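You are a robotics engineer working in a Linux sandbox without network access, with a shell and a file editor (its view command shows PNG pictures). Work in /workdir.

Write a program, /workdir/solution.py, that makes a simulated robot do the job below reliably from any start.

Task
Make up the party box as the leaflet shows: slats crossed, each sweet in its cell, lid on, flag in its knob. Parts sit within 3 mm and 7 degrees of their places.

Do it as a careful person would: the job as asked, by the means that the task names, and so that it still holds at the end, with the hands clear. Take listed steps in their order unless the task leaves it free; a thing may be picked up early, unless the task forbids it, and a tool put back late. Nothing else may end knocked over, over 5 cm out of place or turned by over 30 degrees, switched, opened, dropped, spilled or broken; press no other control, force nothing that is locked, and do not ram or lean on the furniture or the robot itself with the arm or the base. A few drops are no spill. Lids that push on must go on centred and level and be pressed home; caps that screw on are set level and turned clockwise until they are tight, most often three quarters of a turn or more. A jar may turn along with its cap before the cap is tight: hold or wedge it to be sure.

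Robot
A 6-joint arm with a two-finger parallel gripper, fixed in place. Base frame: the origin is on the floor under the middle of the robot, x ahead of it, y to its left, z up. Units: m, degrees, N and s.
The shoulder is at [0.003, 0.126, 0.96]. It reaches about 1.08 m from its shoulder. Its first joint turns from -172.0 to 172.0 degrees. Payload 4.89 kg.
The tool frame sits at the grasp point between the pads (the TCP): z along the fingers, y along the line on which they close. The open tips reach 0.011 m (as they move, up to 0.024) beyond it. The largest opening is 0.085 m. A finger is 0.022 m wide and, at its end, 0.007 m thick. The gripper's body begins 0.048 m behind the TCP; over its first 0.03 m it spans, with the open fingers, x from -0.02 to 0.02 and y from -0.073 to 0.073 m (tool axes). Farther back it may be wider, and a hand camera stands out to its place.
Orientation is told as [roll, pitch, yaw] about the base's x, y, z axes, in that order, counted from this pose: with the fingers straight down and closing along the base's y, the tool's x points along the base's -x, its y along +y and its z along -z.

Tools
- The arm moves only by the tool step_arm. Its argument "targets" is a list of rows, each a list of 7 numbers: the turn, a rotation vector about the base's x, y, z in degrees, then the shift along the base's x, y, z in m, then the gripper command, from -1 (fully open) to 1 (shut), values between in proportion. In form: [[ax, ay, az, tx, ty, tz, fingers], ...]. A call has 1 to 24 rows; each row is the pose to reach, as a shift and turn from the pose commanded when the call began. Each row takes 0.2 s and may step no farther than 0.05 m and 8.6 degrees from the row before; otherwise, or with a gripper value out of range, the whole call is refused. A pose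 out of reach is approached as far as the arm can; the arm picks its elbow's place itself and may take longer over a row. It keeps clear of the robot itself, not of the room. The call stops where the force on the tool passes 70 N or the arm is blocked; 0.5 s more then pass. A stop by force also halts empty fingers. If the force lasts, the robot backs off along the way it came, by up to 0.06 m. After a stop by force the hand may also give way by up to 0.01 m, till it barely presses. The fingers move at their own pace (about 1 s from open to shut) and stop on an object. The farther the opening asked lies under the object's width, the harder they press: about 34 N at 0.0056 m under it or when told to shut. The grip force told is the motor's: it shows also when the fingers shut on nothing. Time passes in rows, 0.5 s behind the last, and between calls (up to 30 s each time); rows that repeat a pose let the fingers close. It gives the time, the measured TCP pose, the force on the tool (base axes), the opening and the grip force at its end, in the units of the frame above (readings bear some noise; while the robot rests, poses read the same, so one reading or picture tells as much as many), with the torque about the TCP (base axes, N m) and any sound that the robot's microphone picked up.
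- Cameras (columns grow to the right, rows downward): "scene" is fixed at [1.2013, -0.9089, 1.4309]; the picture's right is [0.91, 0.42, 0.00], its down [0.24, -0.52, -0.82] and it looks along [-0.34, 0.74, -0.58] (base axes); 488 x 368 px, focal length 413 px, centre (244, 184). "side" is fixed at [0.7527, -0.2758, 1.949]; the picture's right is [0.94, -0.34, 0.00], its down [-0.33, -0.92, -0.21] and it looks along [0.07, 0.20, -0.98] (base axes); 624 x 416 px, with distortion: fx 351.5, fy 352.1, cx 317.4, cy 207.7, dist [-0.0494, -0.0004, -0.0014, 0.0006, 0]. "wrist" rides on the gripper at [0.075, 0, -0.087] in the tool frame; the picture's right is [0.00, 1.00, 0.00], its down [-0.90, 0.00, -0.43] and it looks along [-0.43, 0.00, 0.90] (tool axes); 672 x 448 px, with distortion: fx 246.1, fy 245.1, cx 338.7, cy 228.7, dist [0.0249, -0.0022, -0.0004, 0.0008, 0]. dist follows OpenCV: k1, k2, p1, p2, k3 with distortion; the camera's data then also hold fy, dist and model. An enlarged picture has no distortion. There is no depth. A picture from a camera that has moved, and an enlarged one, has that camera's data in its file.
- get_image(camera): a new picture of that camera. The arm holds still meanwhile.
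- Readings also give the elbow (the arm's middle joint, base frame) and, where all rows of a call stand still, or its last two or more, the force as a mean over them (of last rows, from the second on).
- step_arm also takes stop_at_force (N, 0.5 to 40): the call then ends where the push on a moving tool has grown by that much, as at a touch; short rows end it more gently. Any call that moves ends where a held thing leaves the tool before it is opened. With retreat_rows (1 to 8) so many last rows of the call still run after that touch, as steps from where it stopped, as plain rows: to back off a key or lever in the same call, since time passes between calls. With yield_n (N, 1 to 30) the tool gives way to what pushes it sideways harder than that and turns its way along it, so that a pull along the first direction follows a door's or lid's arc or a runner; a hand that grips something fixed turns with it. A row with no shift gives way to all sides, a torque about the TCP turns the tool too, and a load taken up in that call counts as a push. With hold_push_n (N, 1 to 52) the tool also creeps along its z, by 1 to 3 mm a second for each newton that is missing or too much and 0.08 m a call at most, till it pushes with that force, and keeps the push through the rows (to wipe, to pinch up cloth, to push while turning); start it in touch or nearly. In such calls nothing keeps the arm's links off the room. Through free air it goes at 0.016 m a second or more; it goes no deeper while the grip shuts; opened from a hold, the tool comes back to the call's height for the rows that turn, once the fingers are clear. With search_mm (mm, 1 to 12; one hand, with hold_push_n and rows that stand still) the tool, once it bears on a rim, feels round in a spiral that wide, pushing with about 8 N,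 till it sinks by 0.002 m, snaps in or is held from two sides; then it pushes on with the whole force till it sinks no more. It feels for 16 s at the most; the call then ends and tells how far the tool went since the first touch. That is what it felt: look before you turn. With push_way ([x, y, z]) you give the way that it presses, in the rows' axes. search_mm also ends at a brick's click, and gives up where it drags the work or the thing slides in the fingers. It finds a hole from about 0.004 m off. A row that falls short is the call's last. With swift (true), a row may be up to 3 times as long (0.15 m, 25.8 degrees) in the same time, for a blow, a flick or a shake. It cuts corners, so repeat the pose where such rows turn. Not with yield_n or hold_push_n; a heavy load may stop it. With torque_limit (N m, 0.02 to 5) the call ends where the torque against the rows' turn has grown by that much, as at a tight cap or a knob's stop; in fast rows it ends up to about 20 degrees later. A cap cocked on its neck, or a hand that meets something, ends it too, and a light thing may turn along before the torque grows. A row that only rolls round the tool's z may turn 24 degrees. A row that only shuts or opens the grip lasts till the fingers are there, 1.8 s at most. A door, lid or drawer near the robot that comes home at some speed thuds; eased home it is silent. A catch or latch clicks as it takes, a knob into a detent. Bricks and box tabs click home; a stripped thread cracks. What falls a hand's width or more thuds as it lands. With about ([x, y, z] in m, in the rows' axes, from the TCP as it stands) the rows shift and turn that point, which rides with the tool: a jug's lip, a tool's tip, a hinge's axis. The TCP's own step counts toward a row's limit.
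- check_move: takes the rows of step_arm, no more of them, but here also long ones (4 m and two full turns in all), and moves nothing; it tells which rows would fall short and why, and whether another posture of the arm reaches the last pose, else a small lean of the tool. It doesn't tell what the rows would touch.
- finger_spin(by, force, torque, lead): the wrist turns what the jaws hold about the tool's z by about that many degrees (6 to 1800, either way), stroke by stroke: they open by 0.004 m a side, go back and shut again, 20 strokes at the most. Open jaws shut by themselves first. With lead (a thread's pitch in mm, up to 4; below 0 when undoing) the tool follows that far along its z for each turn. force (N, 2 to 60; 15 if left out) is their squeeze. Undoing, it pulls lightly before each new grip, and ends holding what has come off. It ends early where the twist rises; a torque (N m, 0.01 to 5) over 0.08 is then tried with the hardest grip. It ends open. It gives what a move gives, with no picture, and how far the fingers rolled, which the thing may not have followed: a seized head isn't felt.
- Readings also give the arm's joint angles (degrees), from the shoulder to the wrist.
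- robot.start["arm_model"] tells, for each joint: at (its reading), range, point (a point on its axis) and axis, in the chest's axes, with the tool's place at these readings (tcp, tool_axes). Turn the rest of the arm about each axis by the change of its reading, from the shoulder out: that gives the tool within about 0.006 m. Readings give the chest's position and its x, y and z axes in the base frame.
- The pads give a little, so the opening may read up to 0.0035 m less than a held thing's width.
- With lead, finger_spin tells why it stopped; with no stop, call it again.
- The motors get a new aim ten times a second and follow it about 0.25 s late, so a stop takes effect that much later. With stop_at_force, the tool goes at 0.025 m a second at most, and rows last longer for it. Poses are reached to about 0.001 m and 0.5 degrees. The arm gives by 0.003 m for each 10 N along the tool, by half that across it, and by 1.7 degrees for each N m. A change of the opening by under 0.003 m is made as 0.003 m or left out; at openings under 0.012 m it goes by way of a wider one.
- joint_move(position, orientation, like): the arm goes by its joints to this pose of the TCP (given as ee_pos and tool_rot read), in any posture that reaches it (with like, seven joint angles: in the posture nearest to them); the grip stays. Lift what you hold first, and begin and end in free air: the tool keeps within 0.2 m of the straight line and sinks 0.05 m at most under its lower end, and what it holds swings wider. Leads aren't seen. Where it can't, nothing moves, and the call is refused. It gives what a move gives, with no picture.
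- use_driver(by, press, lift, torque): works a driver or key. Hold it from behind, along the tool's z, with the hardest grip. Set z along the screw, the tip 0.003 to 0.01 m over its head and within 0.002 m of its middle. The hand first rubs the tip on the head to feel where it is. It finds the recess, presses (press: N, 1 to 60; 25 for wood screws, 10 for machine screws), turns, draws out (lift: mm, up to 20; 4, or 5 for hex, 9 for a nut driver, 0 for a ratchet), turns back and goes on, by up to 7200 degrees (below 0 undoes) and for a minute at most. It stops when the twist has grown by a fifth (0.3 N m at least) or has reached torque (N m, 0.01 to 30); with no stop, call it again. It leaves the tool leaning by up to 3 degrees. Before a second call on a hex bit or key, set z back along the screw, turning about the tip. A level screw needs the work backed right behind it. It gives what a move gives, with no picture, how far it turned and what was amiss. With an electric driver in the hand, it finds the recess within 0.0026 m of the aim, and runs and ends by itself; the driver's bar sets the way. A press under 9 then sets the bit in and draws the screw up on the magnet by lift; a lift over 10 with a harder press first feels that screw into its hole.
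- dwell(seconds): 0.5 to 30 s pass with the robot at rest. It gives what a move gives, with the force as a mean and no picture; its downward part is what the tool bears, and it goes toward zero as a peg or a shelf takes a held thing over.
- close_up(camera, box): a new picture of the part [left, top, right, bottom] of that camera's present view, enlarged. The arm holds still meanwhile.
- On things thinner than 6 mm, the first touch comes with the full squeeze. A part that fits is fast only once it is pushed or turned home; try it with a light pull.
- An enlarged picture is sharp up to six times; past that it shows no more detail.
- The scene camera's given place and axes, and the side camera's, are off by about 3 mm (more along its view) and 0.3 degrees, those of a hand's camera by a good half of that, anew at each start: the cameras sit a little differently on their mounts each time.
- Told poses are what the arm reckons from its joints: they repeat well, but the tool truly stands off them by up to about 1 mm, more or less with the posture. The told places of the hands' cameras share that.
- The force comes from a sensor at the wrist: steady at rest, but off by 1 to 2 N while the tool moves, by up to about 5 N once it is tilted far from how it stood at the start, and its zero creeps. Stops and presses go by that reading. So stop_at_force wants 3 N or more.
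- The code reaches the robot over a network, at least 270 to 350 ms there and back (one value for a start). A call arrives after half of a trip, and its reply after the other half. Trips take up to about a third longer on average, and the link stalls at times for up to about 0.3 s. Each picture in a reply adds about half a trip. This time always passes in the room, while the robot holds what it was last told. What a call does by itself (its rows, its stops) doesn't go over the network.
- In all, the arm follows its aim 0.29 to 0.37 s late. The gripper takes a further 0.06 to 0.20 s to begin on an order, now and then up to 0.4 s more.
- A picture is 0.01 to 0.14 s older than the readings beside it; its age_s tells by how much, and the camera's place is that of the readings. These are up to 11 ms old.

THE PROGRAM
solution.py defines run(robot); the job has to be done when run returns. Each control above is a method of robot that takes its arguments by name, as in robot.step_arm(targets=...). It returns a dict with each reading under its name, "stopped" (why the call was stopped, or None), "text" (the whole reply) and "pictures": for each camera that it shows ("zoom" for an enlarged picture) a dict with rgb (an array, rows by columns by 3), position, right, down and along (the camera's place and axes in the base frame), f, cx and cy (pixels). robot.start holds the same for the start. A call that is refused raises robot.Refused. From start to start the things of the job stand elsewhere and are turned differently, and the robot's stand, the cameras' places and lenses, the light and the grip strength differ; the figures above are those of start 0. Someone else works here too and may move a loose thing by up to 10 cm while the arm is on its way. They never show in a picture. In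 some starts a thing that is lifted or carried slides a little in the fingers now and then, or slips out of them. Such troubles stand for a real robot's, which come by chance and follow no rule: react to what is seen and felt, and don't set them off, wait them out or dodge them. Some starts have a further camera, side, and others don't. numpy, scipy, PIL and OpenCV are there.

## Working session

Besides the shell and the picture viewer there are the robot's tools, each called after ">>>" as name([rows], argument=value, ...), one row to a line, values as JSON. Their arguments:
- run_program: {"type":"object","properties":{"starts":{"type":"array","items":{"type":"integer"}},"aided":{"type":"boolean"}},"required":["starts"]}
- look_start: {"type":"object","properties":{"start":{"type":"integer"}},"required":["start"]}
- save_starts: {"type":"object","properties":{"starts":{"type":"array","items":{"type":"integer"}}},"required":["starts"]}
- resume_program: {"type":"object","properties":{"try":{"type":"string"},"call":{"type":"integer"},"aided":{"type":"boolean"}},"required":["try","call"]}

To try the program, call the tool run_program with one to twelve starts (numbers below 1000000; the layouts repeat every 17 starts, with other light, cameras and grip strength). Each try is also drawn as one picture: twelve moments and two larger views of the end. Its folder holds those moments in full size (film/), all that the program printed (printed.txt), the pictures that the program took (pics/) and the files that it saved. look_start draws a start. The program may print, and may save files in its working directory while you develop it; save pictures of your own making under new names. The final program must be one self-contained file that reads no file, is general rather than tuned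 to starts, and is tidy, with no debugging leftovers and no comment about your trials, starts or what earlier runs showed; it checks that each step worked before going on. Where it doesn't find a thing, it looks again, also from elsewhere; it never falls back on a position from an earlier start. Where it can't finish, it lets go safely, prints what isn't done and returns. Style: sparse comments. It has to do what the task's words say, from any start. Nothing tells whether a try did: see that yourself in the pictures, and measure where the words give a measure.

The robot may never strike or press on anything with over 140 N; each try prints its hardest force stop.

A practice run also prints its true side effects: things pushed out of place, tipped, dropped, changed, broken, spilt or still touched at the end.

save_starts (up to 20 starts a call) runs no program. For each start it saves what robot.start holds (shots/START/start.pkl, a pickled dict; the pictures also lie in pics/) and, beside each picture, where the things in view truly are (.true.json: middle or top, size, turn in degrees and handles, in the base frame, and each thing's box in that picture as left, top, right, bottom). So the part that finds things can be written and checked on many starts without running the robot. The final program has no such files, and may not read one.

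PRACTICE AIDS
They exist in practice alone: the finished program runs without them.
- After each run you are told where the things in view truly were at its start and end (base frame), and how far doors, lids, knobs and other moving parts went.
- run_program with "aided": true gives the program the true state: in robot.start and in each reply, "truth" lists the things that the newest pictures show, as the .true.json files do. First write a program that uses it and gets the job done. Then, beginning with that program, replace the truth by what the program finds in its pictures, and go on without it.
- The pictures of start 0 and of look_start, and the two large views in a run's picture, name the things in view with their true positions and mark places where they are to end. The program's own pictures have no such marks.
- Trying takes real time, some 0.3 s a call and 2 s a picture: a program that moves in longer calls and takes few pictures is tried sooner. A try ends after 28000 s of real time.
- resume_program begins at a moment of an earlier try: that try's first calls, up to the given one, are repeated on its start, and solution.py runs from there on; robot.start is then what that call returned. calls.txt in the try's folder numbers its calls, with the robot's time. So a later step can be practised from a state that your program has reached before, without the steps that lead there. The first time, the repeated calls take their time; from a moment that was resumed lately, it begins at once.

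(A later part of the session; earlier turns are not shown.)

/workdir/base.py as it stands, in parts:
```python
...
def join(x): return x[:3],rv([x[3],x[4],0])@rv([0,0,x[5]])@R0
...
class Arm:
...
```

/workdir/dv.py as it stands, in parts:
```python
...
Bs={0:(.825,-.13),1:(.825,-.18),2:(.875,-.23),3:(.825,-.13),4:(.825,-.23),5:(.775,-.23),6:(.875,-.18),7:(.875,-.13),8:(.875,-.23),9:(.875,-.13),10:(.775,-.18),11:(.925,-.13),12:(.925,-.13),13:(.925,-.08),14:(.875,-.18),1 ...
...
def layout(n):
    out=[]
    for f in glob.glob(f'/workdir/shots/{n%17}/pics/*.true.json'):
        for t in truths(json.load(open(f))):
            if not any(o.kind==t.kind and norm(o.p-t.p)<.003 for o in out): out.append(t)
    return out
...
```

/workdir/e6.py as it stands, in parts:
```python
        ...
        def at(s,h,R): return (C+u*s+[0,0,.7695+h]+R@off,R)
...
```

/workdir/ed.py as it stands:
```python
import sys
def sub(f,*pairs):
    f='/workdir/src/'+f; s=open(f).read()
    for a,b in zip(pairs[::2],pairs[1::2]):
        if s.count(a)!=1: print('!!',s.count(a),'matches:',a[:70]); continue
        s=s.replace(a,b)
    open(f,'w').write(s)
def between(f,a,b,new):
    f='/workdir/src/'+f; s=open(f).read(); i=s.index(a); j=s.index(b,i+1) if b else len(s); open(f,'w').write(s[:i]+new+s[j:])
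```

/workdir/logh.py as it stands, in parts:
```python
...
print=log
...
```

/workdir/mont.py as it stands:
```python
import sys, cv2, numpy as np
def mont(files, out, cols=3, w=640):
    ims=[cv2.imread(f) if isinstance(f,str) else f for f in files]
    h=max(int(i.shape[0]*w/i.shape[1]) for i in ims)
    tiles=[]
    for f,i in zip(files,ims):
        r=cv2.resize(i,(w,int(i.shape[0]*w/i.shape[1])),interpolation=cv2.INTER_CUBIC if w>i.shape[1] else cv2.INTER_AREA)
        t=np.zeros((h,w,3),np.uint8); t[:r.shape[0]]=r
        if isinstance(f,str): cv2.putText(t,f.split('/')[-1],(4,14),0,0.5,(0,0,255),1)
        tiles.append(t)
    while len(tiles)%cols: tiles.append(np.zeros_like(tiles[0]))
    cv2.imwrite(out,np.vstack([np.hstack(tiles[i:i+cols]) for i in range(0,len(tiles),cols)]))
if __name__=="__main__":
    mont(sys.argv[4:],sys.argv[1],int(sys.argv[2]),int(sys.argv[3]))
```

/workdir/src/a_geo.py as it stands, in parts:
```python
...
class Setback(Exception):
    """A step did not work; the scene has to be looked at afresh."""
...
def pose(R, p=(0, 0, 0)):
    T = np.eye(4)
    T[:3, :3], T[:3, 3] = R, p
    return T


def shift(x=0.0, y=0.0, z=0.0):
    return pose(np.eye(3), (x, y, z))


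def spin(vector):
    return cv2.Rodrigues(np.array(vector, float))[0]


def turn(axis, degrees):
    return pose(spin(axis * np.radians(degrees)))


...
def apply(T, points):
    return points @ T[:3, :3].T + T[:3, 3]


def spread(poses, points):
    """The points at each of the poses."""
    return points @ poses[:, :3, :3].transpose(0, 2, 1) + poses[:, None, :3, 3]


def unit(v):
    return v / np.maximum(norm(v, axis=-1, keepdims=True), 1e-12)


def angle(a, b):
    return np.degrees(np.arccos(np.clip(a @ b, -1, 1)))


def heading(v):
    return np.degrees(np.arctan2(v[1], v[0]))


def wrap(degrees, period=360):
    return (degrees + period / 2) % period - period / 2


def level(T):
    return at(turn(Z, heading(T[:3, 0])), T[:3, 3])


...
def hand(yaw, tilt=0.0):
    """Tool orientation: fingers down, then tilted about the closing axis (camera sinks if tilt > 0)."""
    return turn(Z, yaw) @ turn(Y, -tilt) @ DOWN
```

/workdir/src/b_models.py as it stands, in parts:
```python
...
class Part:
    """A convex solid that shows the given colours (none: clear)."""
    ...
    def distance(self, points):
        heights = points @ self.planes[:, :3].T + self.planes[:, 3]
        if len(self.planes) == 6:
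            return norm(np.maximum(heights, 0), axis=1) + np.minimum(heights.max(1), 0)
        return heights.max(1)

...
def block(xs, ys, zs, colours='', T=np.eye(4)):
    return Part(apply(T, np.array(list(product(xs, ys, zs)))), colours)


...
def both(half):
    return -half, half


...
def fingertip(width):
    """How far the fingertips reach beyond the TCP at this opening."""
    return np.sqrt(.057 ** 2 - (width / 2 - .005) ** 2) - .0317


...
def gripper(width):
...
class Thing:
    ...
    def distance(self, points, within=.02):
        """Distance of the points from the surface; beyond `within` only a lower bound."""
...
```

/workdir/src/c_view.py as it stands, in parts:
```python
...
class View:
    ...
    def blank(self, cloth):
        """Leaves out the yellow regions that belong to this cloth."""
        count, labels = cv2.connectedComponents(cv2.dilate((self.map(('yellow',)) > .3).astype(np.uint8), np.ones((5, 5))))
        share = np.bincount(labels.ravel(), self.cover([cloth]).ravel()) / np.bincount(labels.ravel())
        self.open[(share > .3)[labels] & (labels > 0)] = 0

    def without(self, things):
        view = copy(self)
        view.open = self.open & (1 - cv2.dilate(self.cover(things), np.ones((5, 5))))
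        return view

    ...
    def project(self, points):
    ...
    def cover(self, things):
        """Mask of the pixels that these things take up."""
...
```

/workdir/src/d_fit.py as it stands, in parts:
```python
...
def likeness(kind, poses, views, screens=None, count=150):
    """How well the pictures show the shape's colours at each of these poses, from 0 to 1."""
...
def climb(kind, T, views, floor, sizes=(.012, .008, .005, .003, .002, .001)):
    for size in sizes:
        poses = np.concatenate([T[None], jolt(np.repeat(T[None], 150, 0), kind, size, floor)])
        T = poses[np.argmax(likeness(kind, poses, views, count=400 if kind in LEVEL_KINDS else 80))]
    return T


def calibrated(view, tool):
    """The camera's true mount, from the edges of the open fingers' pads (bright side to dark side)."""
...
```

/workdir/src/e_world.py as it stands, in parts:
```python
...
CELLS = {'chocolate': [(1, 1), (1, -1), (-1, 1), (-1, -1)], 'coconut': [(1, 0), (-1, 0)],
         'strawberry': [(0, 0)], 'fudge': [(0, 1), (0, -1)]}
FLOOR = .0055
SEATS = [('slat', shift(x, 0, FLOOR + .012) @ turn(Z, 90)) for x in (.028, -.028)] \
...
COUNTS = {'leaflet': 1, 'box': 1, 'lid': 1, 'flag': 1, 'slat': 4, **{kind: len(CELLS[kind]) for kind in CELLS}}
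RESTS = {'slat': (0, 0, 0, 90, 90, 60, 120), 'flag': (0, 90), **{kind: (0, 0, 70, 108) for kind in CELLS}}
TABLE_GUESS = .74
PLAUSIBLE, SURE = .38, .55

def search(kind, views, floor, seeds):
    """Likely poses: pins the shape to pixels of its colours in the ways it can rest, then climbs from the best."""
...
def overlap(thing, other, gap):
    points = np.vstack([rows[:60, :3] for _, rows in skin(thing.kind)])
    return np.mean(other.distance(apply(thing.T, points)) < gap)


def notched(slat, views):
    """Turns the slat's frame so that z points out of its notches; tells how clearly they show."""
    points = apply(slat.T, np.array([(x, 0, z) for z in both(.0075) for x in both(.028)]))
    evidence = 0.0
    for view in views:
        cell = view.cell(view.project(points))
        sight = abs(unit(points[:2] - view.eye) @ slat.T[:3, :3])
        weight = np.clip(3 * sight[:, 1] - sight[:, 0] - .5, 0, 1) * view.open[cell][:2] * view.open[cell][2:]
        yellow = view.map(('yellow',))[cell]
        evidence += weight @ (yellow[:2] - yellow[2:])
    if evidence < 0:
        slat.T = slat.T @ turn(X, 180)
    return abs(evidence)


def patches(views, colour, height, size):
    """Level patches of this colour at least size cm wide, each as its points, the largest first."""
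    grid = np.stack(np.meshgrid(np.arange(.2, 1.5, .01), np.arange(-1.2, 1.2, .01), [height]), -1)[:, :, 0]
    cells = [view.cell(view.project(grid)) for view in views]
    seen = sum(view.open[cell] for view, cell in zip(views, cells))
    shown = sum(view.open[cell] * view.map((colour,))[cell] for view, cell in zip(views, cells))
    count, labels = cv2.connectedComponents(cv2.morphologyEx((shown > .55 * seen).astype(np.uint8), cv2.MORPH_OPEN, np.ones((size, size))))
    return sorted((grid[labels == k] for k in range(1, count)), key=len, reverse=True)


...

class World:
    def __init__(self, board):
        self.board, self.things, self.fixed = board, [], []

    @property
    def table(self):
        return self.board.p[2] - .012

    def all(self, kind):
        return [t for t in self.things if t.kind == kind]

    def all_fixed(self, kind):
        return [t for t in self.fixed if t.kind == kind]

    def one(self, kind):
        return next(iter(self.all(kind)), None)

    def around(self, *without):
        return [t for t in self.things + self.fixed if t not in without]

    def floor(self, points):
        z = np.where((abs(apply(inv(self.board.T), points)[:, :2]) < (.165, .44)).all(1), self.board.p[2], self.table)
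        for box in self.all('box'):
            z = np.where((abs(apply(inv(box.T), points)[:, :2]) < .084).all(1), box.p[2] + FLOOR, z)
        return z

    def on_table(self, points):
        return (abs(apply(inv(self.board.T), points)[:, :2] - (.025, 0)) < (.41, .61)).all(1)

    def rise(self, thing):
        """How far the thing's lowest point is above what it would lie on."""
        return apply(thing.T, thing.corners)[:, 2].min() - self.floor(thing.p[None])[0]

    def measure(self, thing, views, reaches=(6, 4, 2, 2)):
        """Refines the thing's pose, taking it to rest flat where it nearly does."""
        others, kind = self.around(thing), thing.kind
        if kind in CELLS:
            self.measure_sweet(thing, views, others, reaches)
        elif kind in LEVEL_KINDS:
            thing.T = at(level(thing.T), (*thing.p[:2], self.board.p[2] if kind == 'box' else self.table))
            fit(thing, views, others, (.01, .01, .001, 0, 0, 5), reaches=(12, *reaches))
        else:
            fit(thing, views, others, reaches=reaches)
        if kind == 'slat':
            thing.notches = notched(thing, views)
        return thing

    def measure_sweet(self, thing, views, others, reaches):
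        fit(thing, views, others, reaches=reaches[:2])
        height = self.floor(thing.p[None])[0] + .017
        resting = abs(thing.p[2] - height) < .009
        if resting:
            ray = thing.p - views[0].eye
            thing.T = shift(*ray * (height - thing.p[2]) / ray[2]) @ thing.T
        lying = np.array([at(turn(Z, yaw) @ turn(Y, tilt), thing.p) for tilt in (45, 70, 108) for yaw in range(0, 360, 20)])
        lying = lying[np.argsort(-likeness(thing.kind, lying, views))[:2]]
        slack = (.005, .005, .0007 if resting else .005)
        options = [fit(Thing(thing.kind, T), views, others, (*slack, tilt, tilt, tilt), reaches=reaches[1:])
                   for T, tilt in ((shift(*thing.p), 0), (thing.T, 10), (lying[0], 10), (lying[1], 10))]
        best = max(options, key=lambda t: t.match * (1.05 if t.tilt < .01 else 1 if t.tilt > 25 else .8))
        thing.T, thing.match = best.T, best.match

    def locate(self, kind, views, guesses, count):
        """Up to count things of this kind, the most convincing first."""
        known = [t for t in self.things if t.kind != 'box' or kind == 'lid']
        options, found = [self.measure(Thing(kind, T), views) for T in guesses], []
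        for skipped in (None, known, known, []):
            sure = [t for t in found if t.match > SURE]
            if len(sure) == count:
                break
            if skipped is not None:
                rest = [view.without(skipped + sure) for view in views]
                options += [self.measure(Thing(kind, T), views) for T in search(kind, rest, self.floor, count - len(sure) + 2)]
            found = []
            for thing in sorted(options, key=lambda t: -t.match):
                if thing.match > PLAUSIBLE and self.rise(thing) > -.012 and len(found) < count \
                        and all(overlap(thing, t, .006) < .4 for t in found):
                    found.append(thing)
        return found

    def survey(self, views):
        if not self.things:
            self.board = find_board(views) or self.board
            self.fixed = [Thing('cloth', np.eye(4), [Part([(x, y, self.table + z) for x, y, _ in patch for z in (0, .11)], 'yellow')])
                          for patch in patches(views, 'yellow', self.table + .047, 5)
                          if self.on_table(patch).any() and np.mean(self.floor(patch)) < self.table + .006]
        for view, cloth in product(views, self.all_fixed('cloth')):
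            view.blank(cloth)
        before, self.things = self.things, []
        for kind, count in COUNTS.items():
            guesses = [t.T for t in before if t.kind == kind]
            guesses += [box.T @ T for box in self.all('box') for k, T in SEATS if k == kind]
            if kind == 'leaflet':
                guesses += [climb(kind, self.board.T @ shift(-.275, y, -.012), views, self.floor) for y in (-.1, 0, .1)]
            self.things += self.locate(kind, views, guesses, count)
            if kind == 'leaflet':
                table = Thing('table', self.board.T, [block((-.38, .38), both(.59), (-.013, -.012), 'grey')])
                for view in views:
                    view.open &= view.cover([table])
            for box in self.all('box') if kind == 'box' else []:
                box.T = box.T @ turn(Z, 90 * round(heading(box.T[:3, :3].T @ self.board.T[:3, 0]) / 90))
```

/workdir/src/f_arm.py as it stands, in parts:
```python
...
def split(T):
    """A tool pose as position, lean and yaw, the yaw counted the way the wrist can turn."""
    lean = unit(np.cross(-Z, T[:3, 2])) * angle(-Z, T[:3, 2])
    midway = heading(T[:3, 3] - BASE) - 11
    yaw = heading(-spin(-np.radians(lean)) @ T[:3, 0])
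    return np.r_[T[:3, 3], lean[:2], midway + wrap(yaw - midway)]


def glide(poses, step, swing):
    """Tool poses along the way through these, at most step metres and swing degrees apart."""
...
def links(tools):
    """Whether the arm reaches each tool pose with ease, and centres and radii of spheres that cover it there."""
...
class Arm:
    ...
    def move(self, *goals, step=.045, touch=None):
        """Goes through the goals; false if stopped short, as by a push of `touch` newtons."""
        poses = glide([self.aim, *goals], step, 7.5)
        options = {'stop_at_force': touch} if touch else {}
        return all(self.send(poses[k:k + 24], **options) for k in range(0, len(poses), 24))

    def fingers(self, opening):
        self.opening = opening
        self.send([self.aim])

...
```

```bash
cd /workdir; cat > p2.py <<'E'
from ed import *
between('e_world.py','class World:',None,'''class World:
    def __init__(self, board):
        self.board, self.things, self.fixed = board, [], []

    @property
    def table(self):
        return self.board.p[2] - .012

    def all(self, kind):
        return [t for t in self.things + self.fixed if t.kind == kind]

    def one(self, kind):
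        return next(iter(self.all(kind)), None)

    def around(self, *without):
        return [t for t in self.things + self.fixed if t not in without]

    def floor(self, points):
        z = np.where((abs(apply(inv(self.board.T), points)[..., :2]) < (.167, .442)).all(-1), self.board.p[2], self.table)
        for box in self.all('box'):
            z = np.where((abs(apply(inv(box.T), points)[..., :2]) < .084).all(-1), box.p[2] + FLOOR, z)
        return z

    def on_table(self, points):
        return (abs(apply(inv(self.board.T), points)[..., :2] - (.025, 0)) < (.41, .61)).all(-1)

    def rise(self, thing):
        """How far the thing's lowest point is above what it would lie on."""
        return apply(thing.T, thing.corners)[:, 2].min() - self.floor(thing.p)

    def boxed(self):
        """The things that are in or on the box."""
        box = self.one('box')
        return [t for t in self.things if t is not box and (abs(apply(inv(box.T) @ t.T, t.beads)[:, :2]) < .086).all(1).any()]

    def seat(self, number):
        kind, T = SEATS[number]
        T = self.one('box').T @ T
        return at(T, (*self.one('lid').p[:2], T[2, 3])) if kind == 'flag' and self.one('lid') else T

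    def occupant(self, number, tolerance):
        kind = SEATS[number][0]
        for thing in self.all(kind):
            error = inv(self.seat(number)) @ thing.T
            twist = wrap(heading(error[:3, 0]), SYMMETRY.get(kind, 1))
            if norm(error[:3, 3]) < tolerance and angle(error[:3, 2], Z) < 5.5 and abs(twist) < 5.5:
                return thing

    def settle(self, thing):
        """Lays the thing flat on the floor if it nearly lies so."""
        up = thing.T[:3, :3] @ unit(np.round(thing.T[2, :3]))
        flat = Thing(thing.kind, at(pose(spin(np.cross(up, Z))) @ thing.T, thing.p))
        flat.T = shift(0, 0, -self.rise(flat)) @ flat.T
        near = norm(apply(flat.T, flat.corners) - apply(thing.T, thing.corners), axis=1).max() < .0028
        if near:
            thing.T = flat.T
        return near

    def measure(self, thing, views):
        """Refines the thing's pose, taking it to rest flat where it nearly does."""
        others, kind = self.around(thing), thing.kind
        if kind in CELLS:
            self.measure_sweet(thing, views, others)
        elif kind in LEVEL_KINDS:
            thing.T = at(level(thing.T), (*thing.p[:2], self.board.p[2] if kind == 'box' else self.table))
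            fit(thing, views, others, (.01, .01, .0005, 0, 0, 5), reaches=(12, 6, 4, 2, 2))
        else:
            fit(thing, views, others)
            if kind != 'flag' and self.settle(thing):
                fit(thing, views, others, (.003, .003, .0003, 0, 0, 2), reaches=(3, 2))
        if kind == 'slat':
            notch(thing, views)
        return thing

    def measure_sweet(self, thing, views, others):
        fit(thing, views, others, reaches=(6, 4))
        height = self.floor(thing.p) + .017
        resting = abs(thing.p[2] - height) < .009
        if resting:
            ray = thing.p - np.mean([view.eye for view in views], axis=0)
            thing.T = shift(*ray * (height - thing.p[2]) / ray[2]) @ thing.T
        lying = np.array([at(turn(Z, yaw) @ turn(Y, tilt), thing.p) for tilt in (45, 70, 108) for yaw in range(0, 360, 20)])
        lying = lying[np.argsort(-likeness(thing.kind, lying, views))[:2]]
        slack = (.005, .005, .0007 if resting else .005)
        options = [fit(Thing(thing.kind, T), views, others, (*slack, tilt, tilt, tilt), reaches=(4, 2, 2))
                   for T, tilt in ((shift(*thing.p), 0), (thing.T, 10), (lying[0], 10), (lying[1], 10))]
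        best = max(options, key=lambda t: t.match * (1.05 if t.tilt < .01 else 1 if t.tilt > 55 else .85))
        thing.T, thing.match = best.T, best.match

    def track_box(self, views):
        """Measures the box again; what is in it goes along."""
        box, riders = self.one('box'), self.boxed()
        before = box.T
        if self.measure(box, views).match < PLAUSIBLE:
            box.T = before
            raise Setback('the box is not where it was')
        for thing in riders:
            thing.T = box.T @ inv(before) @ thing.T

    def locate(self, kind, views, guesses, count):
        """Up to count things of this kind, the most convincing first."""
        known = [t for t in self.things if t.kind != 'box' or kind == 'lid']
        options, found = [self.measure(Thing(kind, T), views) for T in guesses], []
        for skipped in (None, known, known, []):
            sure = [t for t in found if t.match > SURE]
            if len(sure) == count:
                break
            if skipped is not None:
                rest = [view.without(skipped + sure) for view in views]
                options += [self.measure(Thing(kind, T), views) for T in search(kind, rest, self.floor, count - len(sure) + 2)]
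            found = []
            for thing in sorted(options, key=lambda t: -t.match):
                if thing.match > PLAUSIBLE and self.rise(thing) > -.012 and self.on_table(thing.p) and len(found) < count \\
                        and all(overlap(thing, t, .006) < .4 for t in found):
                    found.append(thing)
        return found

    def screen(self, view):
        """Keeps the view from mistaking the cloth or the room for parts."""
        for cloth in self.all('cloth'):
            view.blank(cloth)
        table = Thing('table', self.board.T, [block((-.38, .39), both(.59), (-.013, -.012), 'grey')])
        view.open &= view.cover([table, *self.things])
        return view

    def survey(self, views):
        first = not self.things
        if first:
            self.board = find_board(views) or self.board
            self.fixed = [Thing('cloth', np.eye(4), [Part([(x, y, self.table + z) for x, y, _ in patch for z in (0, .11)], 'yellow')])
                          for patch in patches(views, 'yellow', self.table + .047, 5)
                          if self.on_table(patch).any() and np.mean(self.floor(patch)) < self.table + .006]
        for kind, count in COUNTS.items():
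            before, self.things = self.all(kind), [t for t in self.things if t.kind != kind]
            guesses = [t.T for t in before] + [box.T @ T for box in self.all('box') for k, T in SEATS if k == kind]
            if kind == 'leaflet':
                guesses += [climb(kind, self.board.T @ shift(-.275, y, -.012), views, self.floor) for y in (-.3, -.2, -.1, 0, .1)]
            found = self.locate(kind, views, guesses, count)
            self.things += found or (before if kind in LEVEL_KINDS else [])
            if kind == 'leaflet':
                views = [self.screen(view) for view in views]
            for box in found if kind == 'box' else []:
                box.T = box.T @ turn(Z, 90 * round(heading(box.T[:3, :3].T @ self.board.T[:3, 0]) / 90))
        if first:
            self.fixed += [Thing('rack', at(level(t.T), t.p)) for t in self.all('slat') if abs(t.tilt - 90) > 70]
            self.fixed += [Thing('stand', shift(*t.p[:2], self.board.p[2])) for t in self.all('flag') if t.tilt < 20]


''')
between('e_world.py','def notched(','def patches(','''def notch(slat, views):
    """Turns the slat's frame so that z points out of its notches, adding to the evidence so far."""
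    points = apply(slat.T, np.array([(x, 0, z) for z in both(.0075) for x in both(.028)]))
    evidence = min(slat.notches, .7)
    for view in views:
        cell = view.cell(view.project(points))
        sight = abs(unit(points[:2] - view.eye) @ slat.T[:3, :3])
        weight = np.clip(3 * sight[:, 1] - sight[:, 0] - .5, 0, 1) * view.open[cell][:2] * view.open[cell][2:]
        yellow = view.map(('yellow',))[cell]
        evidence += weight @ (yellow[:2] - yellow[2:])
    if evidence < 0:
        slat.T = slat.T @ turn(X, 180)
    slat.notches = abs(evidence)


''')
sub('e_world.py',"TABLE_GUESS = .74\n","SYMMETRY = {'slat': 180, 'flag': 180, 'lid': 90}\nTABLE_GUESS = .74\n")
E
python p2.py
cat > src/g_plan.py <<'E'
# ---------------------------------------------------------------- planning

TILTS = (0, 8, -8, 16, -16, 24, -24, 32, -32, -40, -48, -56, -64)
STANDOFF, CRUISE, CLEAR, ROOMY = .05, .066, .0002, .008
Grasp = namedtuple('Grasp', 'cost tool grip width opening')
Goal = namedtuple('Goal', 'cost T seat')
Plan = namedtuple('Plan', 'cost thing grasp goal')


def room(world, tools, width, skip=(), load=None):
    """For each tool pose, the narrowest gap between the robot, with its load (thing, grip), and the world."""
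    reached, centres, radii = links(tools)
    lowest = (centres[..., 2] - radii).min(1)
    gap = np.where(reached & (lowest > world.board.p[2] + .01), .02, -1)
    things = world.around(*skip)
    middles = [apply(thing.T, thing.middle) for thing in things]
    for thing, middle in zip(things, middles):
        near = (gap > -1) & (lowest < middle[2] + thing.radius)
        if near.any():
            gap[near] = np.minimum(gap[near], (thing.distance(centres[near], .1) - radii).min(1) - .012)
    for mover, grip in [(Thing('gripper', np.eye(4), gripper(round(width, 3))), np.eye(4))] + ([load] if load else []):
        live = np.flatnonzero(gap > -.01)
        poses, shape = tools[live] @ grip, Thing(mover.kind, np.eye(4), mover.parts)
        beads = spread(poses, shape.beads)
        gap[live[(beads[..., 2] - world.floor(beads)).min(1) < CLEAR]] = -1
        for thing, middle in zip(things, middles):
            near = shape.distance(spread(inv(poses), middle[None]), 0)[:, 0] < thing.radius + .02
            if near.any():
                apart = np.minimum(thing.distance(beads[near]).min(1),
                                   shape.distance(spread(inv(poses[near]) @ thing.T, thing.corners)).min(1))
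                gap[live[near]] = np.minimum(gap[live[near]], apart - .005 * (thing.kind == 'leaflet'))
    return gap


def access(world, tools, width, skip=(), load=None):
    """Room at these tool poses and on the ways in and out of them."""
    gap = room(world, tools, width, skip, load)
    for way in (tools @ shift(0, 0, -STANDOFF), shift(0, 0, STANDOFF) @ tools, tools @ shift(0, 0, -.02), shift(0, 0, .02) @ tools):
        live = gap > CLEAR
        if live.any():
            gap[live] = np.minimum(gap[live], room(world, way[live], width, skip))
    return gap


def squeeze(gap):
    """The cost of so little room."""
    return np.where(gap > CLEAR, np.interp(gap, (0, .002, ROOMY), (8, 2, 0)), np.inf)


def lowest(T, parts):
    return min(apply(T, part.points)[:, 2].min() for part in parts)


def route(world, start, end, width, load=None):
    """Corner poses of a clear way: up, across and down, higher and with detours if need be."""
    skip = load[:1] if load else ()
    floor = max(start[2, 3], end[2, 3]) if load or norm((end - start)[:2, 3]) < .1 else world.table + .15
    for attempt in range(150):
        heights = floor + (.04 * attempt * np.ones(2) if attempt < 7 else RNG.uniform(-.05, .3, 2))
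        asides = RNG.normal(size=(2, 2)) * min(max(attempt - 7, 0) * .003, .1)
        corners = [shift(*aside, max(z - T[2, 3], 0)) @ T for T, z, aside in zip((start, end), heights, asides)]
        tools = glide([start, *corners, end], .015, 5)
        free = np.minimum(norm(tools[:, :3, 3] - start[:3, 3], axis=1) - .02, norm(tools[:, :3, 3] - end[:3, 3], axis=1))
        free = np.maximum(free, abs(np.minimum(*[2 - (tools[:, :3, 0] @ T[:3, 0] + 1) for T in (start, end)])) * .3 - .02)
        if links(tools)[0].all() and (room(world, tools, width, skip, load) > np.minimum(.3 * free, .011)).all():
            return corners
    raise Setback('no clear way for the arm')


def holds(world, thing):
    """Ways to hold the thing: cost, the tool at the point to be gripped, depth past it, width, the thing once gripped."""
    T, kind = thing.T, thing.kind
    if kind in CELLS:
        frame = at(turn(Z, heading(T[:3, 2])), apply(T, -.003 * Z))
        depths = [(.007, .037), (.003, .037)] + [(-.006, .031), (-.009, .029), (-.012, .027)] * (thing in world.boxed())
        for yaw, tilt, (depth, width) in product(range(0, 360, 15), TILTS, depths):
            askew = abs(np.sin(np.radians(yaw)) * np.sin(np.radians(thing.tilt)))
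            yield abs(tilt) / 10 + 4 * askew + 400 * (.007 - depth), frame @ hand(yaw, tilt), depth, width, T
    elif kind == 'slat':
        for roll, yaw, tilt, along in product((0, 180), (0, 180), TILTS[:7], (0, .011, -.011)):
            lean = (T @ turn(X, roll))[2, 1:3]
            for back in {0, np.clip(np.degrees(np.arctan2(*lean)), -25, 25).round()} if lean[1] > .5 else ():
                for depth in (0, -.003):
                    yield (abs(tilt) / 10 + 200 * abs(along) - 600 * depth + .02 * abs(back),
                           T @ turn(X, roll - back) @ shift(along) @ hand(yaw, tilt), depth, .003, T @ turn(X, -back))
        for roll, yaw, tilt, along, depth in product(both(90), (0, 180), TILTS[:5], np.arange(-3, 4) * .02, (.006, .001)):
            if (T @ turn(X, roll))[2, 2] > .5:
                yield (8 + abs(tilt) / 4 + 60 * abs(along) - 200 * depth, T @ turn(X, roll) @ shift(along) @ hand(yaw, tilt),
                       depth - .011 * abs(np.sin(np.radians(tilt))), .024, T)
    elif kind == 'flag':
        for yaw, tilt in product((0, 180), TILTS[:7]):
            yield abs(tilt) / 10, T @ shift(0, 0, .085) @ hand(yaw, tilt), .019, .004, T
        for yaw, tilt, (aside, depth) in product(both(90), range(-90, 91, 10), ((0, .012), (0, .0012), (.009, .001), (-.009, .001))):
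            yield (5 + abs(tilt) / 30 + 3 * (depth < .01) + 100 * abs(aside),
                   T @ shift(0, 0, .083) @ hand(yaw, tilt) @ shift(aside), depth, .038, T)
    elif kind == 'lid':
        for yaw, tilt, depth in product(range(0, 360, 15), TILTS[:9], (.017, .013)):
            yield abs(tilt) / 10 - 200 * depth, T @ shift(0, 0, .0675) @ hand(yaw, tilt), depth, .024, T
    else:
        for yaw in both(90):
            yield 0, T @ shift(*LEAFLET_TOP) @ turn(Y, -LEAFLET_LEAN) @ hand(yaw), .025, .003, T


def grasps(world, thing):
    """The grasps for which there is room, roughly the best first."""
    opening = .037 if thing.kind == 'leaflet' else .015
    options = [(cost + RNG.uniform(0, .3), frame @ shift(0, 0, depth - fingertip(width)), width, T)
               for cost, frame, depth, width, T in holds(world, thing)]
    options.sort(key=lambda option: option[0])
    reached = links(np.array([option[1] for option in options]))[0]
    return [Grasp(cost, tool, inv(tool) @ T, width, width + opening) for (cost, tool, width, T), ok in zip(options, reached) if ok]


def pick_room(world, thing, grasp):
    tool = grasp.tool[None]
    gap = access(world, tool, grasp.opening, [thing])[0]
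    if gap > CLEAR:
        alone = copy(world)
        alone.things, alone.fixed = [thing], []
        if min(room(world, tool, grasp.width, [thing])[0], room(alone, tool, grasp.opening)[0] + .005 * (thing.kind == 'leaflet')) < CLEAR:
            return -1
    return gap


def above_cells(world, tool, width, gap):
    """The tool raised, if need be, till its fingers are this gap above the box's rim."""
    return shift(0, 0, max(world.one('box').p[2] + .032 + gap - lowest(tool, gripper(round(width, 3))), 0)) @ tool


def seat_goals(world, thing, grasp, seats):
    goals = []
    for number in seats:
        seat = world.seat(number)
        if thing.kind in CELLS:
            if thing.tilt < 4 and abs(grasp.grip[1, 2]) < .07:
                for yaw in range(0, 360, 90):
                    tool = seat @ turn(Z, yaw - heading(grasp.grip[1, :3])) @ inv(grasp.grip)
                    goals.append(Goal(0, above_cells(world, tool, grasp.width, .003) @ grasp.grip, number))
        elif thing.kind != 'slat' or grasp.width < .01:
            goals += [Goal(0, seat @ turn(Z, yaw), number) for yaw in range(0, 360, SYMMETRY[thing.kind])]
    return goals


def free_spots(world, thing):
    """Places on the board with room around them and within easy reach, with their costs."""
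    spots = apply(world.board.T, np.array(list(product(np.arange(-.13, .131, .02), np.arange(-.4, .401, .02), [0]))))
    free = np.min([t.distance(spots + .005 * Z, .1) + .03 * (t.kind == 'rack') for t in world.around(thing)], axis=0)
    costs = 60 * np.maximum(.08 - free, 0) + 10 * abs(norm((spots - BASE)[:, :2], axis=1) - .75) + 2 * norm(spots - thing.p, axis=1)
    costs += RNG.uniform(0, .5, len(spots)) + 100 * (free < .035) + 100 * (norm(spots - thing.p, axis=1) < .03)
    return [(costs[k], spots[k]) for k in np.argsort(costs)[:40] if costs[k] < 100]


def parking_goals(thing, attitudes, spots):
    goals = []
    for (cost, R), yaw in product(attitudes, range(0, 360, 20)):
        T = at(turn(Z, yaw) @ R, (0, 0, 0))
        T = shift(0, 0, .001 - lowest(T, thing.parts)) @ T
        goals += [Goal(cost + price + 2 * abs(T[0, 2]), shift(*spot) @ T, None) for price, spot in spots]
    return goals


def upright_goals(world, thing, grasp, spots, notches_up):
    """Ways to set the thing down so that it can be taken straight to its seat next."""
    if thing.kind in CELLS:
        attitudes = [(tilt, hand(0, tilt) @ grasp.grip) for tilt in TILTS]
        attitudes = [(abs(tilt) / 20 + angle(R[:3, 2], Z) / 6, R) for tilt, R in attitudes if angle(R[:3, 2], Z) < 21]
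        return parking_goals(thing, attitudes, spots)
    if thing.kind == 'slat' and grasp.width > .01:
        lean = shift(-.0024, 0, .0162) @ turn(Y, 40) @ turn(X, 0 if notches_up else 180)
        return [Goal(cost, edge @ lean @ turn(Z, yaw), edge) for cost, edge in spots for yaw in both(90)]
    return []


def pushes(edge):
    """The open hand where it has pushed a slat that leans on this edge of the board nearly upright."""
    return np.array([edge @ shift(-.0178, 0, .0012 + fingertip(.06)) @ hand(yaw) for yaw in (0, 180)])


def leaning_sites(world, thing):
    """Frames on the table at the board's edges, x pointing into the board, where a slat can be stood up."""
    edges = [world.board.T @ turn(Z, yaw) @ shift(-depth, along, -.012)
             for yaw, depth, length in ((0, .165, .44), (90, .44, .165), (180, .165, .44), (270, .44, .165))
             for along in np.arange(.06 - length, length - .059, .03)]
    sites = []
    for edge in edges:
        takes = np.array([edge @ shift(-.001, 0, .0135 + fingertip(.003)) @ hand(yaw) for yaw in both(90)])
        cost = sum(squeeze(access(world, tools, width, [thing])).min() for tools, width in ((pushes(edge), .06), (takes, .018)))
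        if cost < np.inf:
            sites.append((cost + 3 * norm(edge[:3, 3] - thing.p) + RNG.uniform(0, .5), edge))
    return sites


def best_plan(world, thing, goals_for, now):
    """The cheapest of the first few pairs of grasp and goal for which there is room."""
    plans, failures = [], 0
    for grasp in grasps(world, thing):
        goals = sorted(goals_for(grasp), key=lambda goal: goal.cost)
        if not goals:
            continue
        tools = np.array([goal.T for goal in goals]) @ inv(grasp.grip)
        reached = np.flatnonzero(links(tools)[0])
        cost = grasp.cost + squeeze(pick_room(world, thing, grasp)) if len(reached) else np.inf
        for batch in np.array_split(reached[:400], len(reached[:400]) // 40 + 1) if cost < np.inf else []:
            load = None if isinstance(goals[0].seat, int) or thing.kind == 'leaflet' else (thing, grasp.grip)
            costs = squeeze(access(world, tools[batch], grasp.width + .003, [thing], load))
            yaw = split(grasp.tool)[5]
            costs += [goals[k].cost + (abs(split(tools[k])[5] - yaw) + abs(split(now)[5] - yaw)) / 200 for k in batch]
            if costs.min() < np.inf:
                plans.append(Plan(cost + costs.min(), thing, grasp, goals[batch[np.argmin(costs)]]))
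                break
            failures += len(batch)
        if len(plans) >= (24 if len(goals) < 40 else 6) or failures > 8000:
            break
    return min(plans, key=lambda plan: plan.cost, default=None)


def viewpoint(world, point, distance, now, views):
    """A tool pose from which the camera sees the point from close by, and not as these views do."""
    options = list(product(range(0, 360, 30), (0, 15, -15, 30, -30, -45), (0, .04, .09, .15)))
    tools = np.array([at(level(world.board.T) @ hand(yaw, tilt), point) @ shift(0, 0, -distance - more) for yaw, tilt, more in options])
    costs = np.array([abs(tilt) / 20 + 25 * more + abs(split(T)[5] - split(now)[5]) / 150 for (_, tilt, more), T in zip(options, tools)])
    sight = unit(spread(tools, MOUNT[None, :3, 3])[:, 0] - point)
    for view in views:
        costs += np.maximum(35 - angle(sight, unit(view.eye - point)), 0) / 5
    for k in np.argsort(costs + RNG.uniform(0, .2, len(costs))):
        if room(world, tools[k:k + 1], WIDEST)[0] > .01:
            return tools[k]
    raise Setback('it cannot be seen from close by')


E
cat > src/h_job.py <<'E'
# ---------------------------------------------------------------- the job

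STEPS = [(0, 1), (2, 3), (4, 5, 6, 7), (8, 9), (10, 11, 12), (13,), (14,)]
LID, FLAG = 13, 14
TOLERANCE = {'slat': .003, 'lid': .0045, 'flag': .0035, **{kind: .0022 for kind in CELLS}}
PLAY = {'slat': (.001, .0002, .004, .3, 1.5, .2), 'lid': (.002, .0003, .004, 1, 3, 2), 'flag': (.003, .0003, .004, 1, 6, 1),
        **{kind: (.0015, .0003, .004, 0, 0, 0) for kind in CELLS}}
ASIDES = [(-.025, -.42), (-.025, -.3), (-.025, -.15)]


class Job:
    def __init__(self, robot):
        self.robot, self.arm = robot, Arm(robot)
        self.world = self.home = None
        self.done, self.surveys = set(), 0

    # Looking

    def view(self):
        return self.world.screen(self.arm.view())

    def look(self, point, distance):
        views = []
        for _ in range(2):
            self.travel(viewpoint(self.world, point, distance, self.arm.aim, views), WIDEST)
            views.append(self.view())
        return views

    def inspect(self, thing):
        views = self.look(apply(thing.T, thing.middle), .06 + thing.radius / 2)
        if self.world.measure(thing, views).match < PLAUSIBLE:
            raise Setback(f'the {thing.kind} is not where it was')
        thing.inspected = True

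    def inspect_box(self, things):
        """Measures the box and these things in it from close by."""
        world = self.world
        views = self.look(np.mean([apply(t.T, t.middle) for t in things or world.all('box')], axis=0), .1)
        if not any(thing.kind in ('lid', 'flag') for thing in things):
            world.track_box(views)
        for thing in things:
            if world.measure(thing, views).match < PLAUSIBLE:
                raise Setback(f'the {thing.kind} is not where it was')

    def find_board(self):
        for _ in range(3):
            board = find_board([View(self.robot.get_image(camera='scene')['pictures']['scene'])])
            board = board or find_board([self.arm.view()])
            if board:
                return board
            self.arm.move(at(hand(RNG.uniform(-30, 30), 15), (.55, RNG.uniform(-.3, .1), 1.12)))
        raise Setback('the board is not in sight')

    def survey(self):
        """Finds everything from above; later surveys look from other places as well."""
        arm = self.arm
        if not self.world:
            arm.move(at(arm.aim, (*arm.aim[:2, 3], 1.12)))
            self.world = World(self.find_board())
        world, views = self.world, []
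        for x, y, z, yaw, tilt in ((-.09, .33, .34, 0, 8), (-.09, 0, .34, 0, 8), (-.09, -.3, .34, 0, 8),
                                   (-.04, -.1, .31, 90, 0), (0, .15, .31, -90, 0)):
            vary = RNG.uniform(-1, 1, 3) * (self.surveys > 0)
            tool = world.board.T @ shift(x + .04 * vary[0], y + .06 * vary[1], z) @ hand(yaw + 30 * vary[2], tilt)
            while not links(tool[None])[0][0]:
                tool = shift(*.02 * unit((BASE - tool[:3, 3]) * (1, 1, 0))) @ tool
            self.travel(tool, WIDEST)
            views.append(arm.view())
        self.surveys += 1
        packed = {t: inv(world.one('box').T) @ t.T for t in world.boxed() if t.kind not in ('lid', 'flag')} if world.one('box') else {}
        world.survey(views)
        if not world.one('box') or not world.one('leaflet'):
            world.things = []
            raise Setback('the box or the leaflet is not in sight')
        if self.home is None:
            self.home = world.one('leaflet').T
        if self.done >= set(range(LID)) and world.occupant(LID, .008):
            for thing, T in packed.items():
                thing.T = world.one('box').T @ T
            world.things = [t for t in world.things if t.kind in ('leaflet', 'box', 'lid', 'flag')] + list(packed)
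        if arm.mount is MOUNT:
            self.calibrate()
        covers = [t for t in world.boxed() if t.kind in ('lid', 'flag')]
        self.inspect_box(covers if world.one('lid') in covers else world.boxed())

    def calibrate(self):
        """Finds the camera's mount from the fingers, seen against the box's floor, and then the board's height."""
        arm, world, box = self.arm, self.world, self.world.one('box')
        self.travel(viewpoint(world, box.p, .1, hand(0), []), WIDEST)
        view = arm.view()
        pads = view.project(apply(arm.T, np.array(list(product(both(.011), both(.052), (-.026, .014))))))
        middle, half = (pads.min(0) + pads.max(0)) / 2, .56 * np.ptp(pads[:, 0]) * view.size / view.size[0]
        mount, quality = calibrated(arm.view([int(v) for v in (*middle - half, *middle + half)]), arm.T)
        arm.mount = mount if quality > .5 else MOUNT.copy()
        views = self.look(box.p, .1)
        if fit(box, views, world.things, (.005, .005, .005, 0, 0, 3), reaches=(12, 6, 4, 2, 2)).match > SURE:
            lift = shift(0, 0, box.p[2] - world.board.p[2])
            for thing in (world.board, *world.around(box)):
                thing.T = lift @ thing.T

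    # Moving things

    def travel(self, tool, opening=None):
        arm = self.arm
        load = arm.load and (arm.load, arm.grip)
        first, second = route(self.world, arm.aim, tool, max(arm.width, opening or 0), load)
        arm.opening = opening or arm.opening
        if not arm.move(first, first, second, second, tool) or norm((arm.T - tool)[:3, 3]) > .005:
            raise Setback('the arm did not get there')

    def raised(self, tool):
        """The tool lifted so that its load clears what lies on the table."""
        load = self.arm.load
        gap = self.world.table + CRUISE - lowest(tool @ self.arm.grip, load.parts)
        return shift(0, 0, .008 if load.kind == 'leaflet' else max(gap, .03)) @ tool

    def release(self, opening):
        arm = self.arm
        if arm.load:
            arm.load.T, arm.load = arm.T @ arm.grip, None
        arm.fingers(opening)
        arm.move(shift(0, 0, .015) @ arm.aim @ shift(0, 0, -.04), step=.012)

    def pick(self, thing, grasp):
        arm, tool = self.arm, grasp.tool
        self.travel(tool @ shift(0, 0, -STANDOFF), grasp.opening)
        if thing.kind != 'leaflet':
            before = thing.T
            fit(thing, [self.view()], self.world.around(), (.003, .003, .0002, 0, 0, 2), reaches=(6, 3, 2))
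            if thing.match < PLAUSIBLE or norm(thing.p - before[:3, 3]) > .005:
                raise Setback(f'the {thing.kind} has moved')
            tool = thing.T @ inv(before) @ tool
        arm.move(tool @ shift(0, 0, -.035))
        arm.move(tool, step=.006, touch=5)
        if norm((arm.T - tool)[:3, 3]) < .003:
            gripped = tool @ grasp.grip
            arm.fingers(0 if grasp.width < .01 else min(grasp.width - .005, .029 if thing.kind in CELLS else 1))
            if arm.holding and abs(arm.width - grasp.width) < .009:
                grip = inv(arm.T) @ gripped
                arm.load, arm.grip = thing, at(grasp.grip, grip[:3, 3] + Y * (grasp.grip - grip)[1, 3])
                arm.move(self.raised(arm.aim), step=.01)
                return
        self.release(grasp.opening)
        raise Setback(f'the {thing.kind} could not be gripped')

    def sight(self, seat):
        """Measures the load in the fingers and where it is to go."""
        arm, world, thing = self.arm, self.world, self.arm.load
        thing.T = arm.T @ arm.grip
        view = self.view()
        if fit(thing, [view], world.around(), PLAY[thing.kind], arm.T).match > PLAUSIBLE:
            arm.grip = inv(arm.T) @ thing.T
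        if seat == FLAG:
            lid = world.one('lid')
            if fit(lid, [view], world.around(), (.002, .002, .0002, 0, 0, 1)).match < PLAUSIBLE:
                raise Setback('the lid is not where it was')
        elif seat is not None:
            world.track_box([view])
        thing.T = arm.T @ arm.grip

    def toe_in(self, tool):
        """Hooks one end of the slat into its groove and draws it against the wall; returns the tool's goal."""
        slat = tool @ self.arm.grip
        ways = []
        for toe in (-tool[:3, 0], tool[:3, 0]):
            frame = at(turn(Z, heading(slat[:3, 0] * np.sign(slat[:3, 0] @ toe))), slat[:3, 3])
            ways.append(np.array([frame @ shift(x, 0, z) @ turn(Y, pitch) @ inv(frame) @ tool for x, z, pitch in (
                (-.003, .036, 4), (-.003, .028, 4), (.002, .028, 4), (.002, .028, 4), (.0015, .022, 0), (.001, .015, 0), (.001, 0, 0))]))
        way = max(ways, key=lambda way: links(way)[0].sum())
        self.arm.move(*way[:-1], step=.004)
        return way[-1]

    def lower(self, tool, touch, beyond):
        """Goes down till it bears; tells how far above the goal that was."""
        self.arm.move(shift(0, 0, -beyond) @ tool, step=.004, touch=touch)
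        return self.arm.T[2, 3] - tool[2, 3]

    def seat(self, plan):
        arm, world, kind, number = self.arm, self.world, plan.thing.kind, plan.goal.seat
        turned = at(inv(world.seat(number)) @ plan.goal.T, (0, 0, 0))
        for _ in range(1 if kind == 'slat' else 3):
            self.travel(self.raised(world.seat(number) @ turned @ inv(arm.grip)))
            self.sight(number)
            tool = world.seat(number) @ turned @ inv(arm.grip)
            self.travel(self.raised(tool))
            if kind in CELLS:
                if self.lower(above_cells(world, tool, plan.grasp.width, -.005), 4, 0) < .009:
                    return self.release(max(plan.grasp.width + .002, arm.width + .002))
            elif self.lower(self.toe_in(tool) if kind == 'slat' else tool, {'slat': 8, 'lid': 12, 'flag': 4}[kind], .004) < .008:
                return self.release(plan.grasp.opening)
            arm.move(self.raised(tool), step=.008)
        raise Setback(f'the {kind} does not go in')

    def set_down(self, T, opening):
        arm = self.arm
        self.travel(self.raised(T @ inv(arm.grip)))
        if arm.load.kind != 'leaflet':
            self.sight(None)
        self.lower(T @ inv(arm.grip), 10 if arm.load.kind == 'slat' else 4, .002)
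        self.release(opening)

    def stand_up(self, slat, T, edge):
        """Leans the slat on the board's edge and pushes its foot till it is nearly upright."""
        arm = self.arm
        self.travel(self.raised(T @ inv(arm.grip)))
        self.lower(T @ inv(arm.grip), 4, 0)
        self.release(.028)
        slat.T = edge @ shift(-.002, 0, .012) @ turn(Y, -21) @ at(inv(edge) @ T, (0, 0, 0))
        tools = pushes(edge)
        tool = tools[np.argmax(access(self.world, tools, .06, [slat]))]
        behind = shift(*-.0122 * edge[:3, 0]) @ tool
        self.travel(shift(0, 0, STANDOFF) @ behind, .06)
        if arm.move(behind, step=.008, touch=5):
            arm.move(tool, step=.002)
            arm.move(behind, step=.006)
        arm.move(shift(0, 0, STANDOFF) @ behind, step=.012)

    def carry_out(self, plan):
        thing, grasp, goal = plan.thing, plan.grasp, plan.goal
        self.pick(thing, grasp)
        origin = self.arm.aim @ self.arm.grip
        origin = at(origin, thing.p)
        for other in self.world.things:
            other.inspected = False
        try:
            if isinstance(goal.seat, int):
                self.seat(plan)
            elif goal.seat is None:
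                self.set_down(goal.T, grasp.opening)
            else:
                self.stand_up(thing, goal.T, goal.seat)
        except Setback:
            if self.arm.load:
                self.set_down(origin, grasp.opening)
            raise
        if isinstance(goal.seat, int):
            thing.T = at(thing.T, self.world.seat(goal.seat)[:3, 3])
            self.inspect_box([thing])
        else:
            self.inspect(thing)

    # Deciding

    def take_stock(self):
        """Notes which seats are filled; returns the things in them."""
        occupants = {number: self.world.occupant(number, TOLERANCE[kind] + .0008 * (number in self.done))
                     for number, (kind, _) in enumerate(SEATS)}
        self.done = {number for number, thing in occupants.items() if thing}
        return list(occupants.values())

    def leaflet_plan(self, T):
        return best_plan(self.world, self.world.one('leaflet'), lambda grasp: [Goal(0, T, None)], self.arm.aim)

    def choose(self, things, seats):
        """The next move: straight to a seat if possible, else one that prepares for it; the leaflet makes way if it must."""
        world, leaflet = self.world, self.world.one('leaflet')
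        here, up = leaflet.T, SEATS[min(seats)][1][2, 2] > 0
        places = [here] + [T for T in [self.home] + [self.home @ shift(*aside) for aside in ASIDES] if norm((T - here)[:3, 3]) > .04]
        for mode, place in product(('seat', 'upright', 'move'), places):
            leaflet.T, plans = place, []
            for thing in things:
                if mode == 'seat':
                    own = [number for number in seats if SEATS[number][0] == thing.kind]
                    goals = lambda grasp: seat_goals(world, thing, grasp, own)
                elif mode == 'upright':
                    spots = (leaning_sites if thing.kind == 'slat' else free_spots)(world, thing)
                    goals = lambda grasp: upright_goals(world, thing, grasp, spots, up)
                else:
                    attitude = turn(X, 35) @ level(thing.T) if thing.kind == 'slat' and abs(thing.tilt - 90) > 60 else thing.T
                    parkings = parking_goals(thing, [(0, attitude)], free_spots(world, thing))
                    goals = lambda grasp: parkings
                plans.append(best_plan(world, thing, goals, self.arm.aim))
            leaflet.T = here
            plan = min(filter(None, plans), key=lambda plan: plan.cost, default=None)
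            plan = plan if plan is None or place is here else self.leaflet_plan(place)
            if plan:
                return plan
        raise Setback(f'no way to move the {things[0].kind}')

    def next_plan(self):
        world = self.world
        seated = self.take_stock()
        seats = next((set(step) - self.done for step in STEPS if set(step) - self.done), None)
        if not seats:
            away = norm(world.one('leaflet').p - self.home[:3, 3]) > .02
            return away and (self.leaflet_plan(self.home) or self.fail('no way to put the leaflet back'))
        strays = [t for t in world.boxed() if t not in seated]
        loose = [t for t in world.things if t not in seated and t.kind in {SEATS[number][0] for number in seats}]
        if not strays and not loose:
            raise Setback(f'no {SEATS[min(seats)][0]} in sight')
        return self.choose(strays or loose, seats)

    def fail(self, why):
        raise Setback(why)

    def work(self):
        self.survey()
        for _ in range(80):
            plan = self.next_plan()
            if not plan:
                return True
            if plan.thing.inspected:
                self.carry_out(plan)
            else:
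                self.inspect(plan.thing)

    def back_off(self):
        """Lets go of anything still held, once it bears, and rises."""
        arm = self.arm
        if arm.load:
            self.lower(shift(0, 0, -.3) @ arm.aim, 4, 0)
            self.release(arm.width + .015)
        arm.move(shift(0, 0, np.clip(1.1 - arm.aim[2, 3], 0, .05)) @ arm.aim, step=.015)


def run(robot):
    job = Job(robot)
    for _ in range(14):
        try:
            job.work()
            break
        except (Setback, robot.Refused) as trouble:
            print('Starting over from what is there:', trouble)
            job.back_off()
    job.back_off()
    missing = [kind for number, (kind, _) in enumerate(SEATS) if number not in job.done]
    print('Not done: ' + ', '.join(missing) if missing else 'The party box is made up.')
E
cat > sim.py <<'E'
# planner dry run on the true layouts with an ideal arm
from dv import *
class R: pass
def dry(n,verbose=True):
    s=pickle.load(open(f'shots/{n}/start.pkl','rb')); r=R(); r.start=s
    J=Job(r); B=Bs[n]; W=J.world=World(Thing('board',shift(B[0]-.04,B[1],.752)))
    L=[t for t in layout(n) if t.kind not in('box','leaflet')]
    for t in L:
        if t.kind in CELLS and t.true_tilt<8: t.T=shift(*t.p)
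        if t.kind in CELLS and t.true_tilt>8: t.T=at(turn(Z,RNG.uniform(0,360))@t.T,t.p); t.T=shift(0,0,-W.rise(t))@t.T
    W.things=L+[Thing('box',shift(*B,.752)),Thing('leaflet',shift(B[0]-.315,B[1],.74))]
    W.fixed=[Thing('rack',at(level(t.T),t.p)) for t in W.all('slat')]+[Thing('stand',shift(*W.one('flag').p[:2],.752)),
       Thing('cloth',shift(B[0]-.315,B[1]+.376,.74),[block(both(.09),both(.12),(0,.11),'yellow')])]
    J.home=W.one('leaflet').T; A=J.arm; A.aim=A.T=at(hand(0),(B[0]-.1,B[1],1.08)); out=[]
    def go(T,w,load=None):
        c=route(W,A.aim,T,w,load); A.aim=T; return max(x[2,3] for x in c)
    for i in range(45):
        t0=time.time()
        try:
            p=J.next_plan()
            if not p: break
            t=p.thing; g=p.grasp; put=p.goal.T@inv(g.grip); t1=time.time()
            for k in range(2):
                v=R(); T=viewpoint(W,apply(t.T,t.middle),.06+t.radius/2,A.aim,[u] if k else []); go(T,.085); u=v; u.eye=apply(T,MOUNT[:3,3])
            go(g.tool@shift(0,0,-.05),g.opening); A.load,A.grip=t,g.grip; A.aim=J.raised(g.tool); z=go(J.raised(put),g.width,(t,g.grip)); z-=A.aim[2,3]; A.load=None
        except Setback as e: out.append(f'!!{e}'); break
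        a,b=split(g.tool),split(put); sg=lambda T:np.degrees(np.arcsin(-T[2,0]))
        out.append(f"{t.kind[:3]}>{p.goal.seat if not isinstance(p.goal.seat,np.ndarray) else 'edge'}"+(f"[{p.goal.T[1,3]-B[1]:.2f}]" if t.kind=='leaflet' else f"({sg(g.tool):.0f},{sg(put):.0f})")+(f"c{p.cost:.0f}" if p.cost>4 else '')+(f"^{z:.2f}" if z>.02 else '')+(f" {t1-t0:.0f}+{time.time()-t1:.0f}s" if time.time()-t0>5 else ''))
        t.T=W.seat(p.goal.seat) if isinstance(p.goal.seat,int) else p.goal.T
        if t.kind in CELLS and t.tilt<25: t.T=shift(*t.p); t.T=shift(0,0,-W.rise(t))@t.T
        A.aim=put@shift(0,0,-.05)
    print(n,' '.join(out),flush=True)
if __name__=='__main__':
    for n in map(int,sys.argv[1:]): dry(n)
E
OMP_NUM_THREADS=1 timeout 500 python sim.py 3 0
```

```text
3 sla>1(0,0) sla>0(0,0) sla>2(0,0) sla>3(0,0) cho>4(0,0) 9+0s cho>6(0,0) 6+0s cho>5(0,0) cho>7(0,0) coc>8(0,0) coc>9(8,8) str>10(0,0) fud>11(0,0) fud>12(0,0) lid>13(0,0)^0.07 fla>14(0,0)
0 sla>1(0,0) sla>0(0,0) sla>2(0,0) sla>3(0,0) cho>4(0,0) 6+0s cho>6(0,0) cho>5(0,0) cho>None(24,24)c6 cho>None(32,-64)c10 cho>7(0,0) coc>8(0,0) coc>9(0,0) fud>11(0,0) str>10(0,0) fud>12(-8,-8) lid>13(0,0)^0.08 fla>14(0,0)
```

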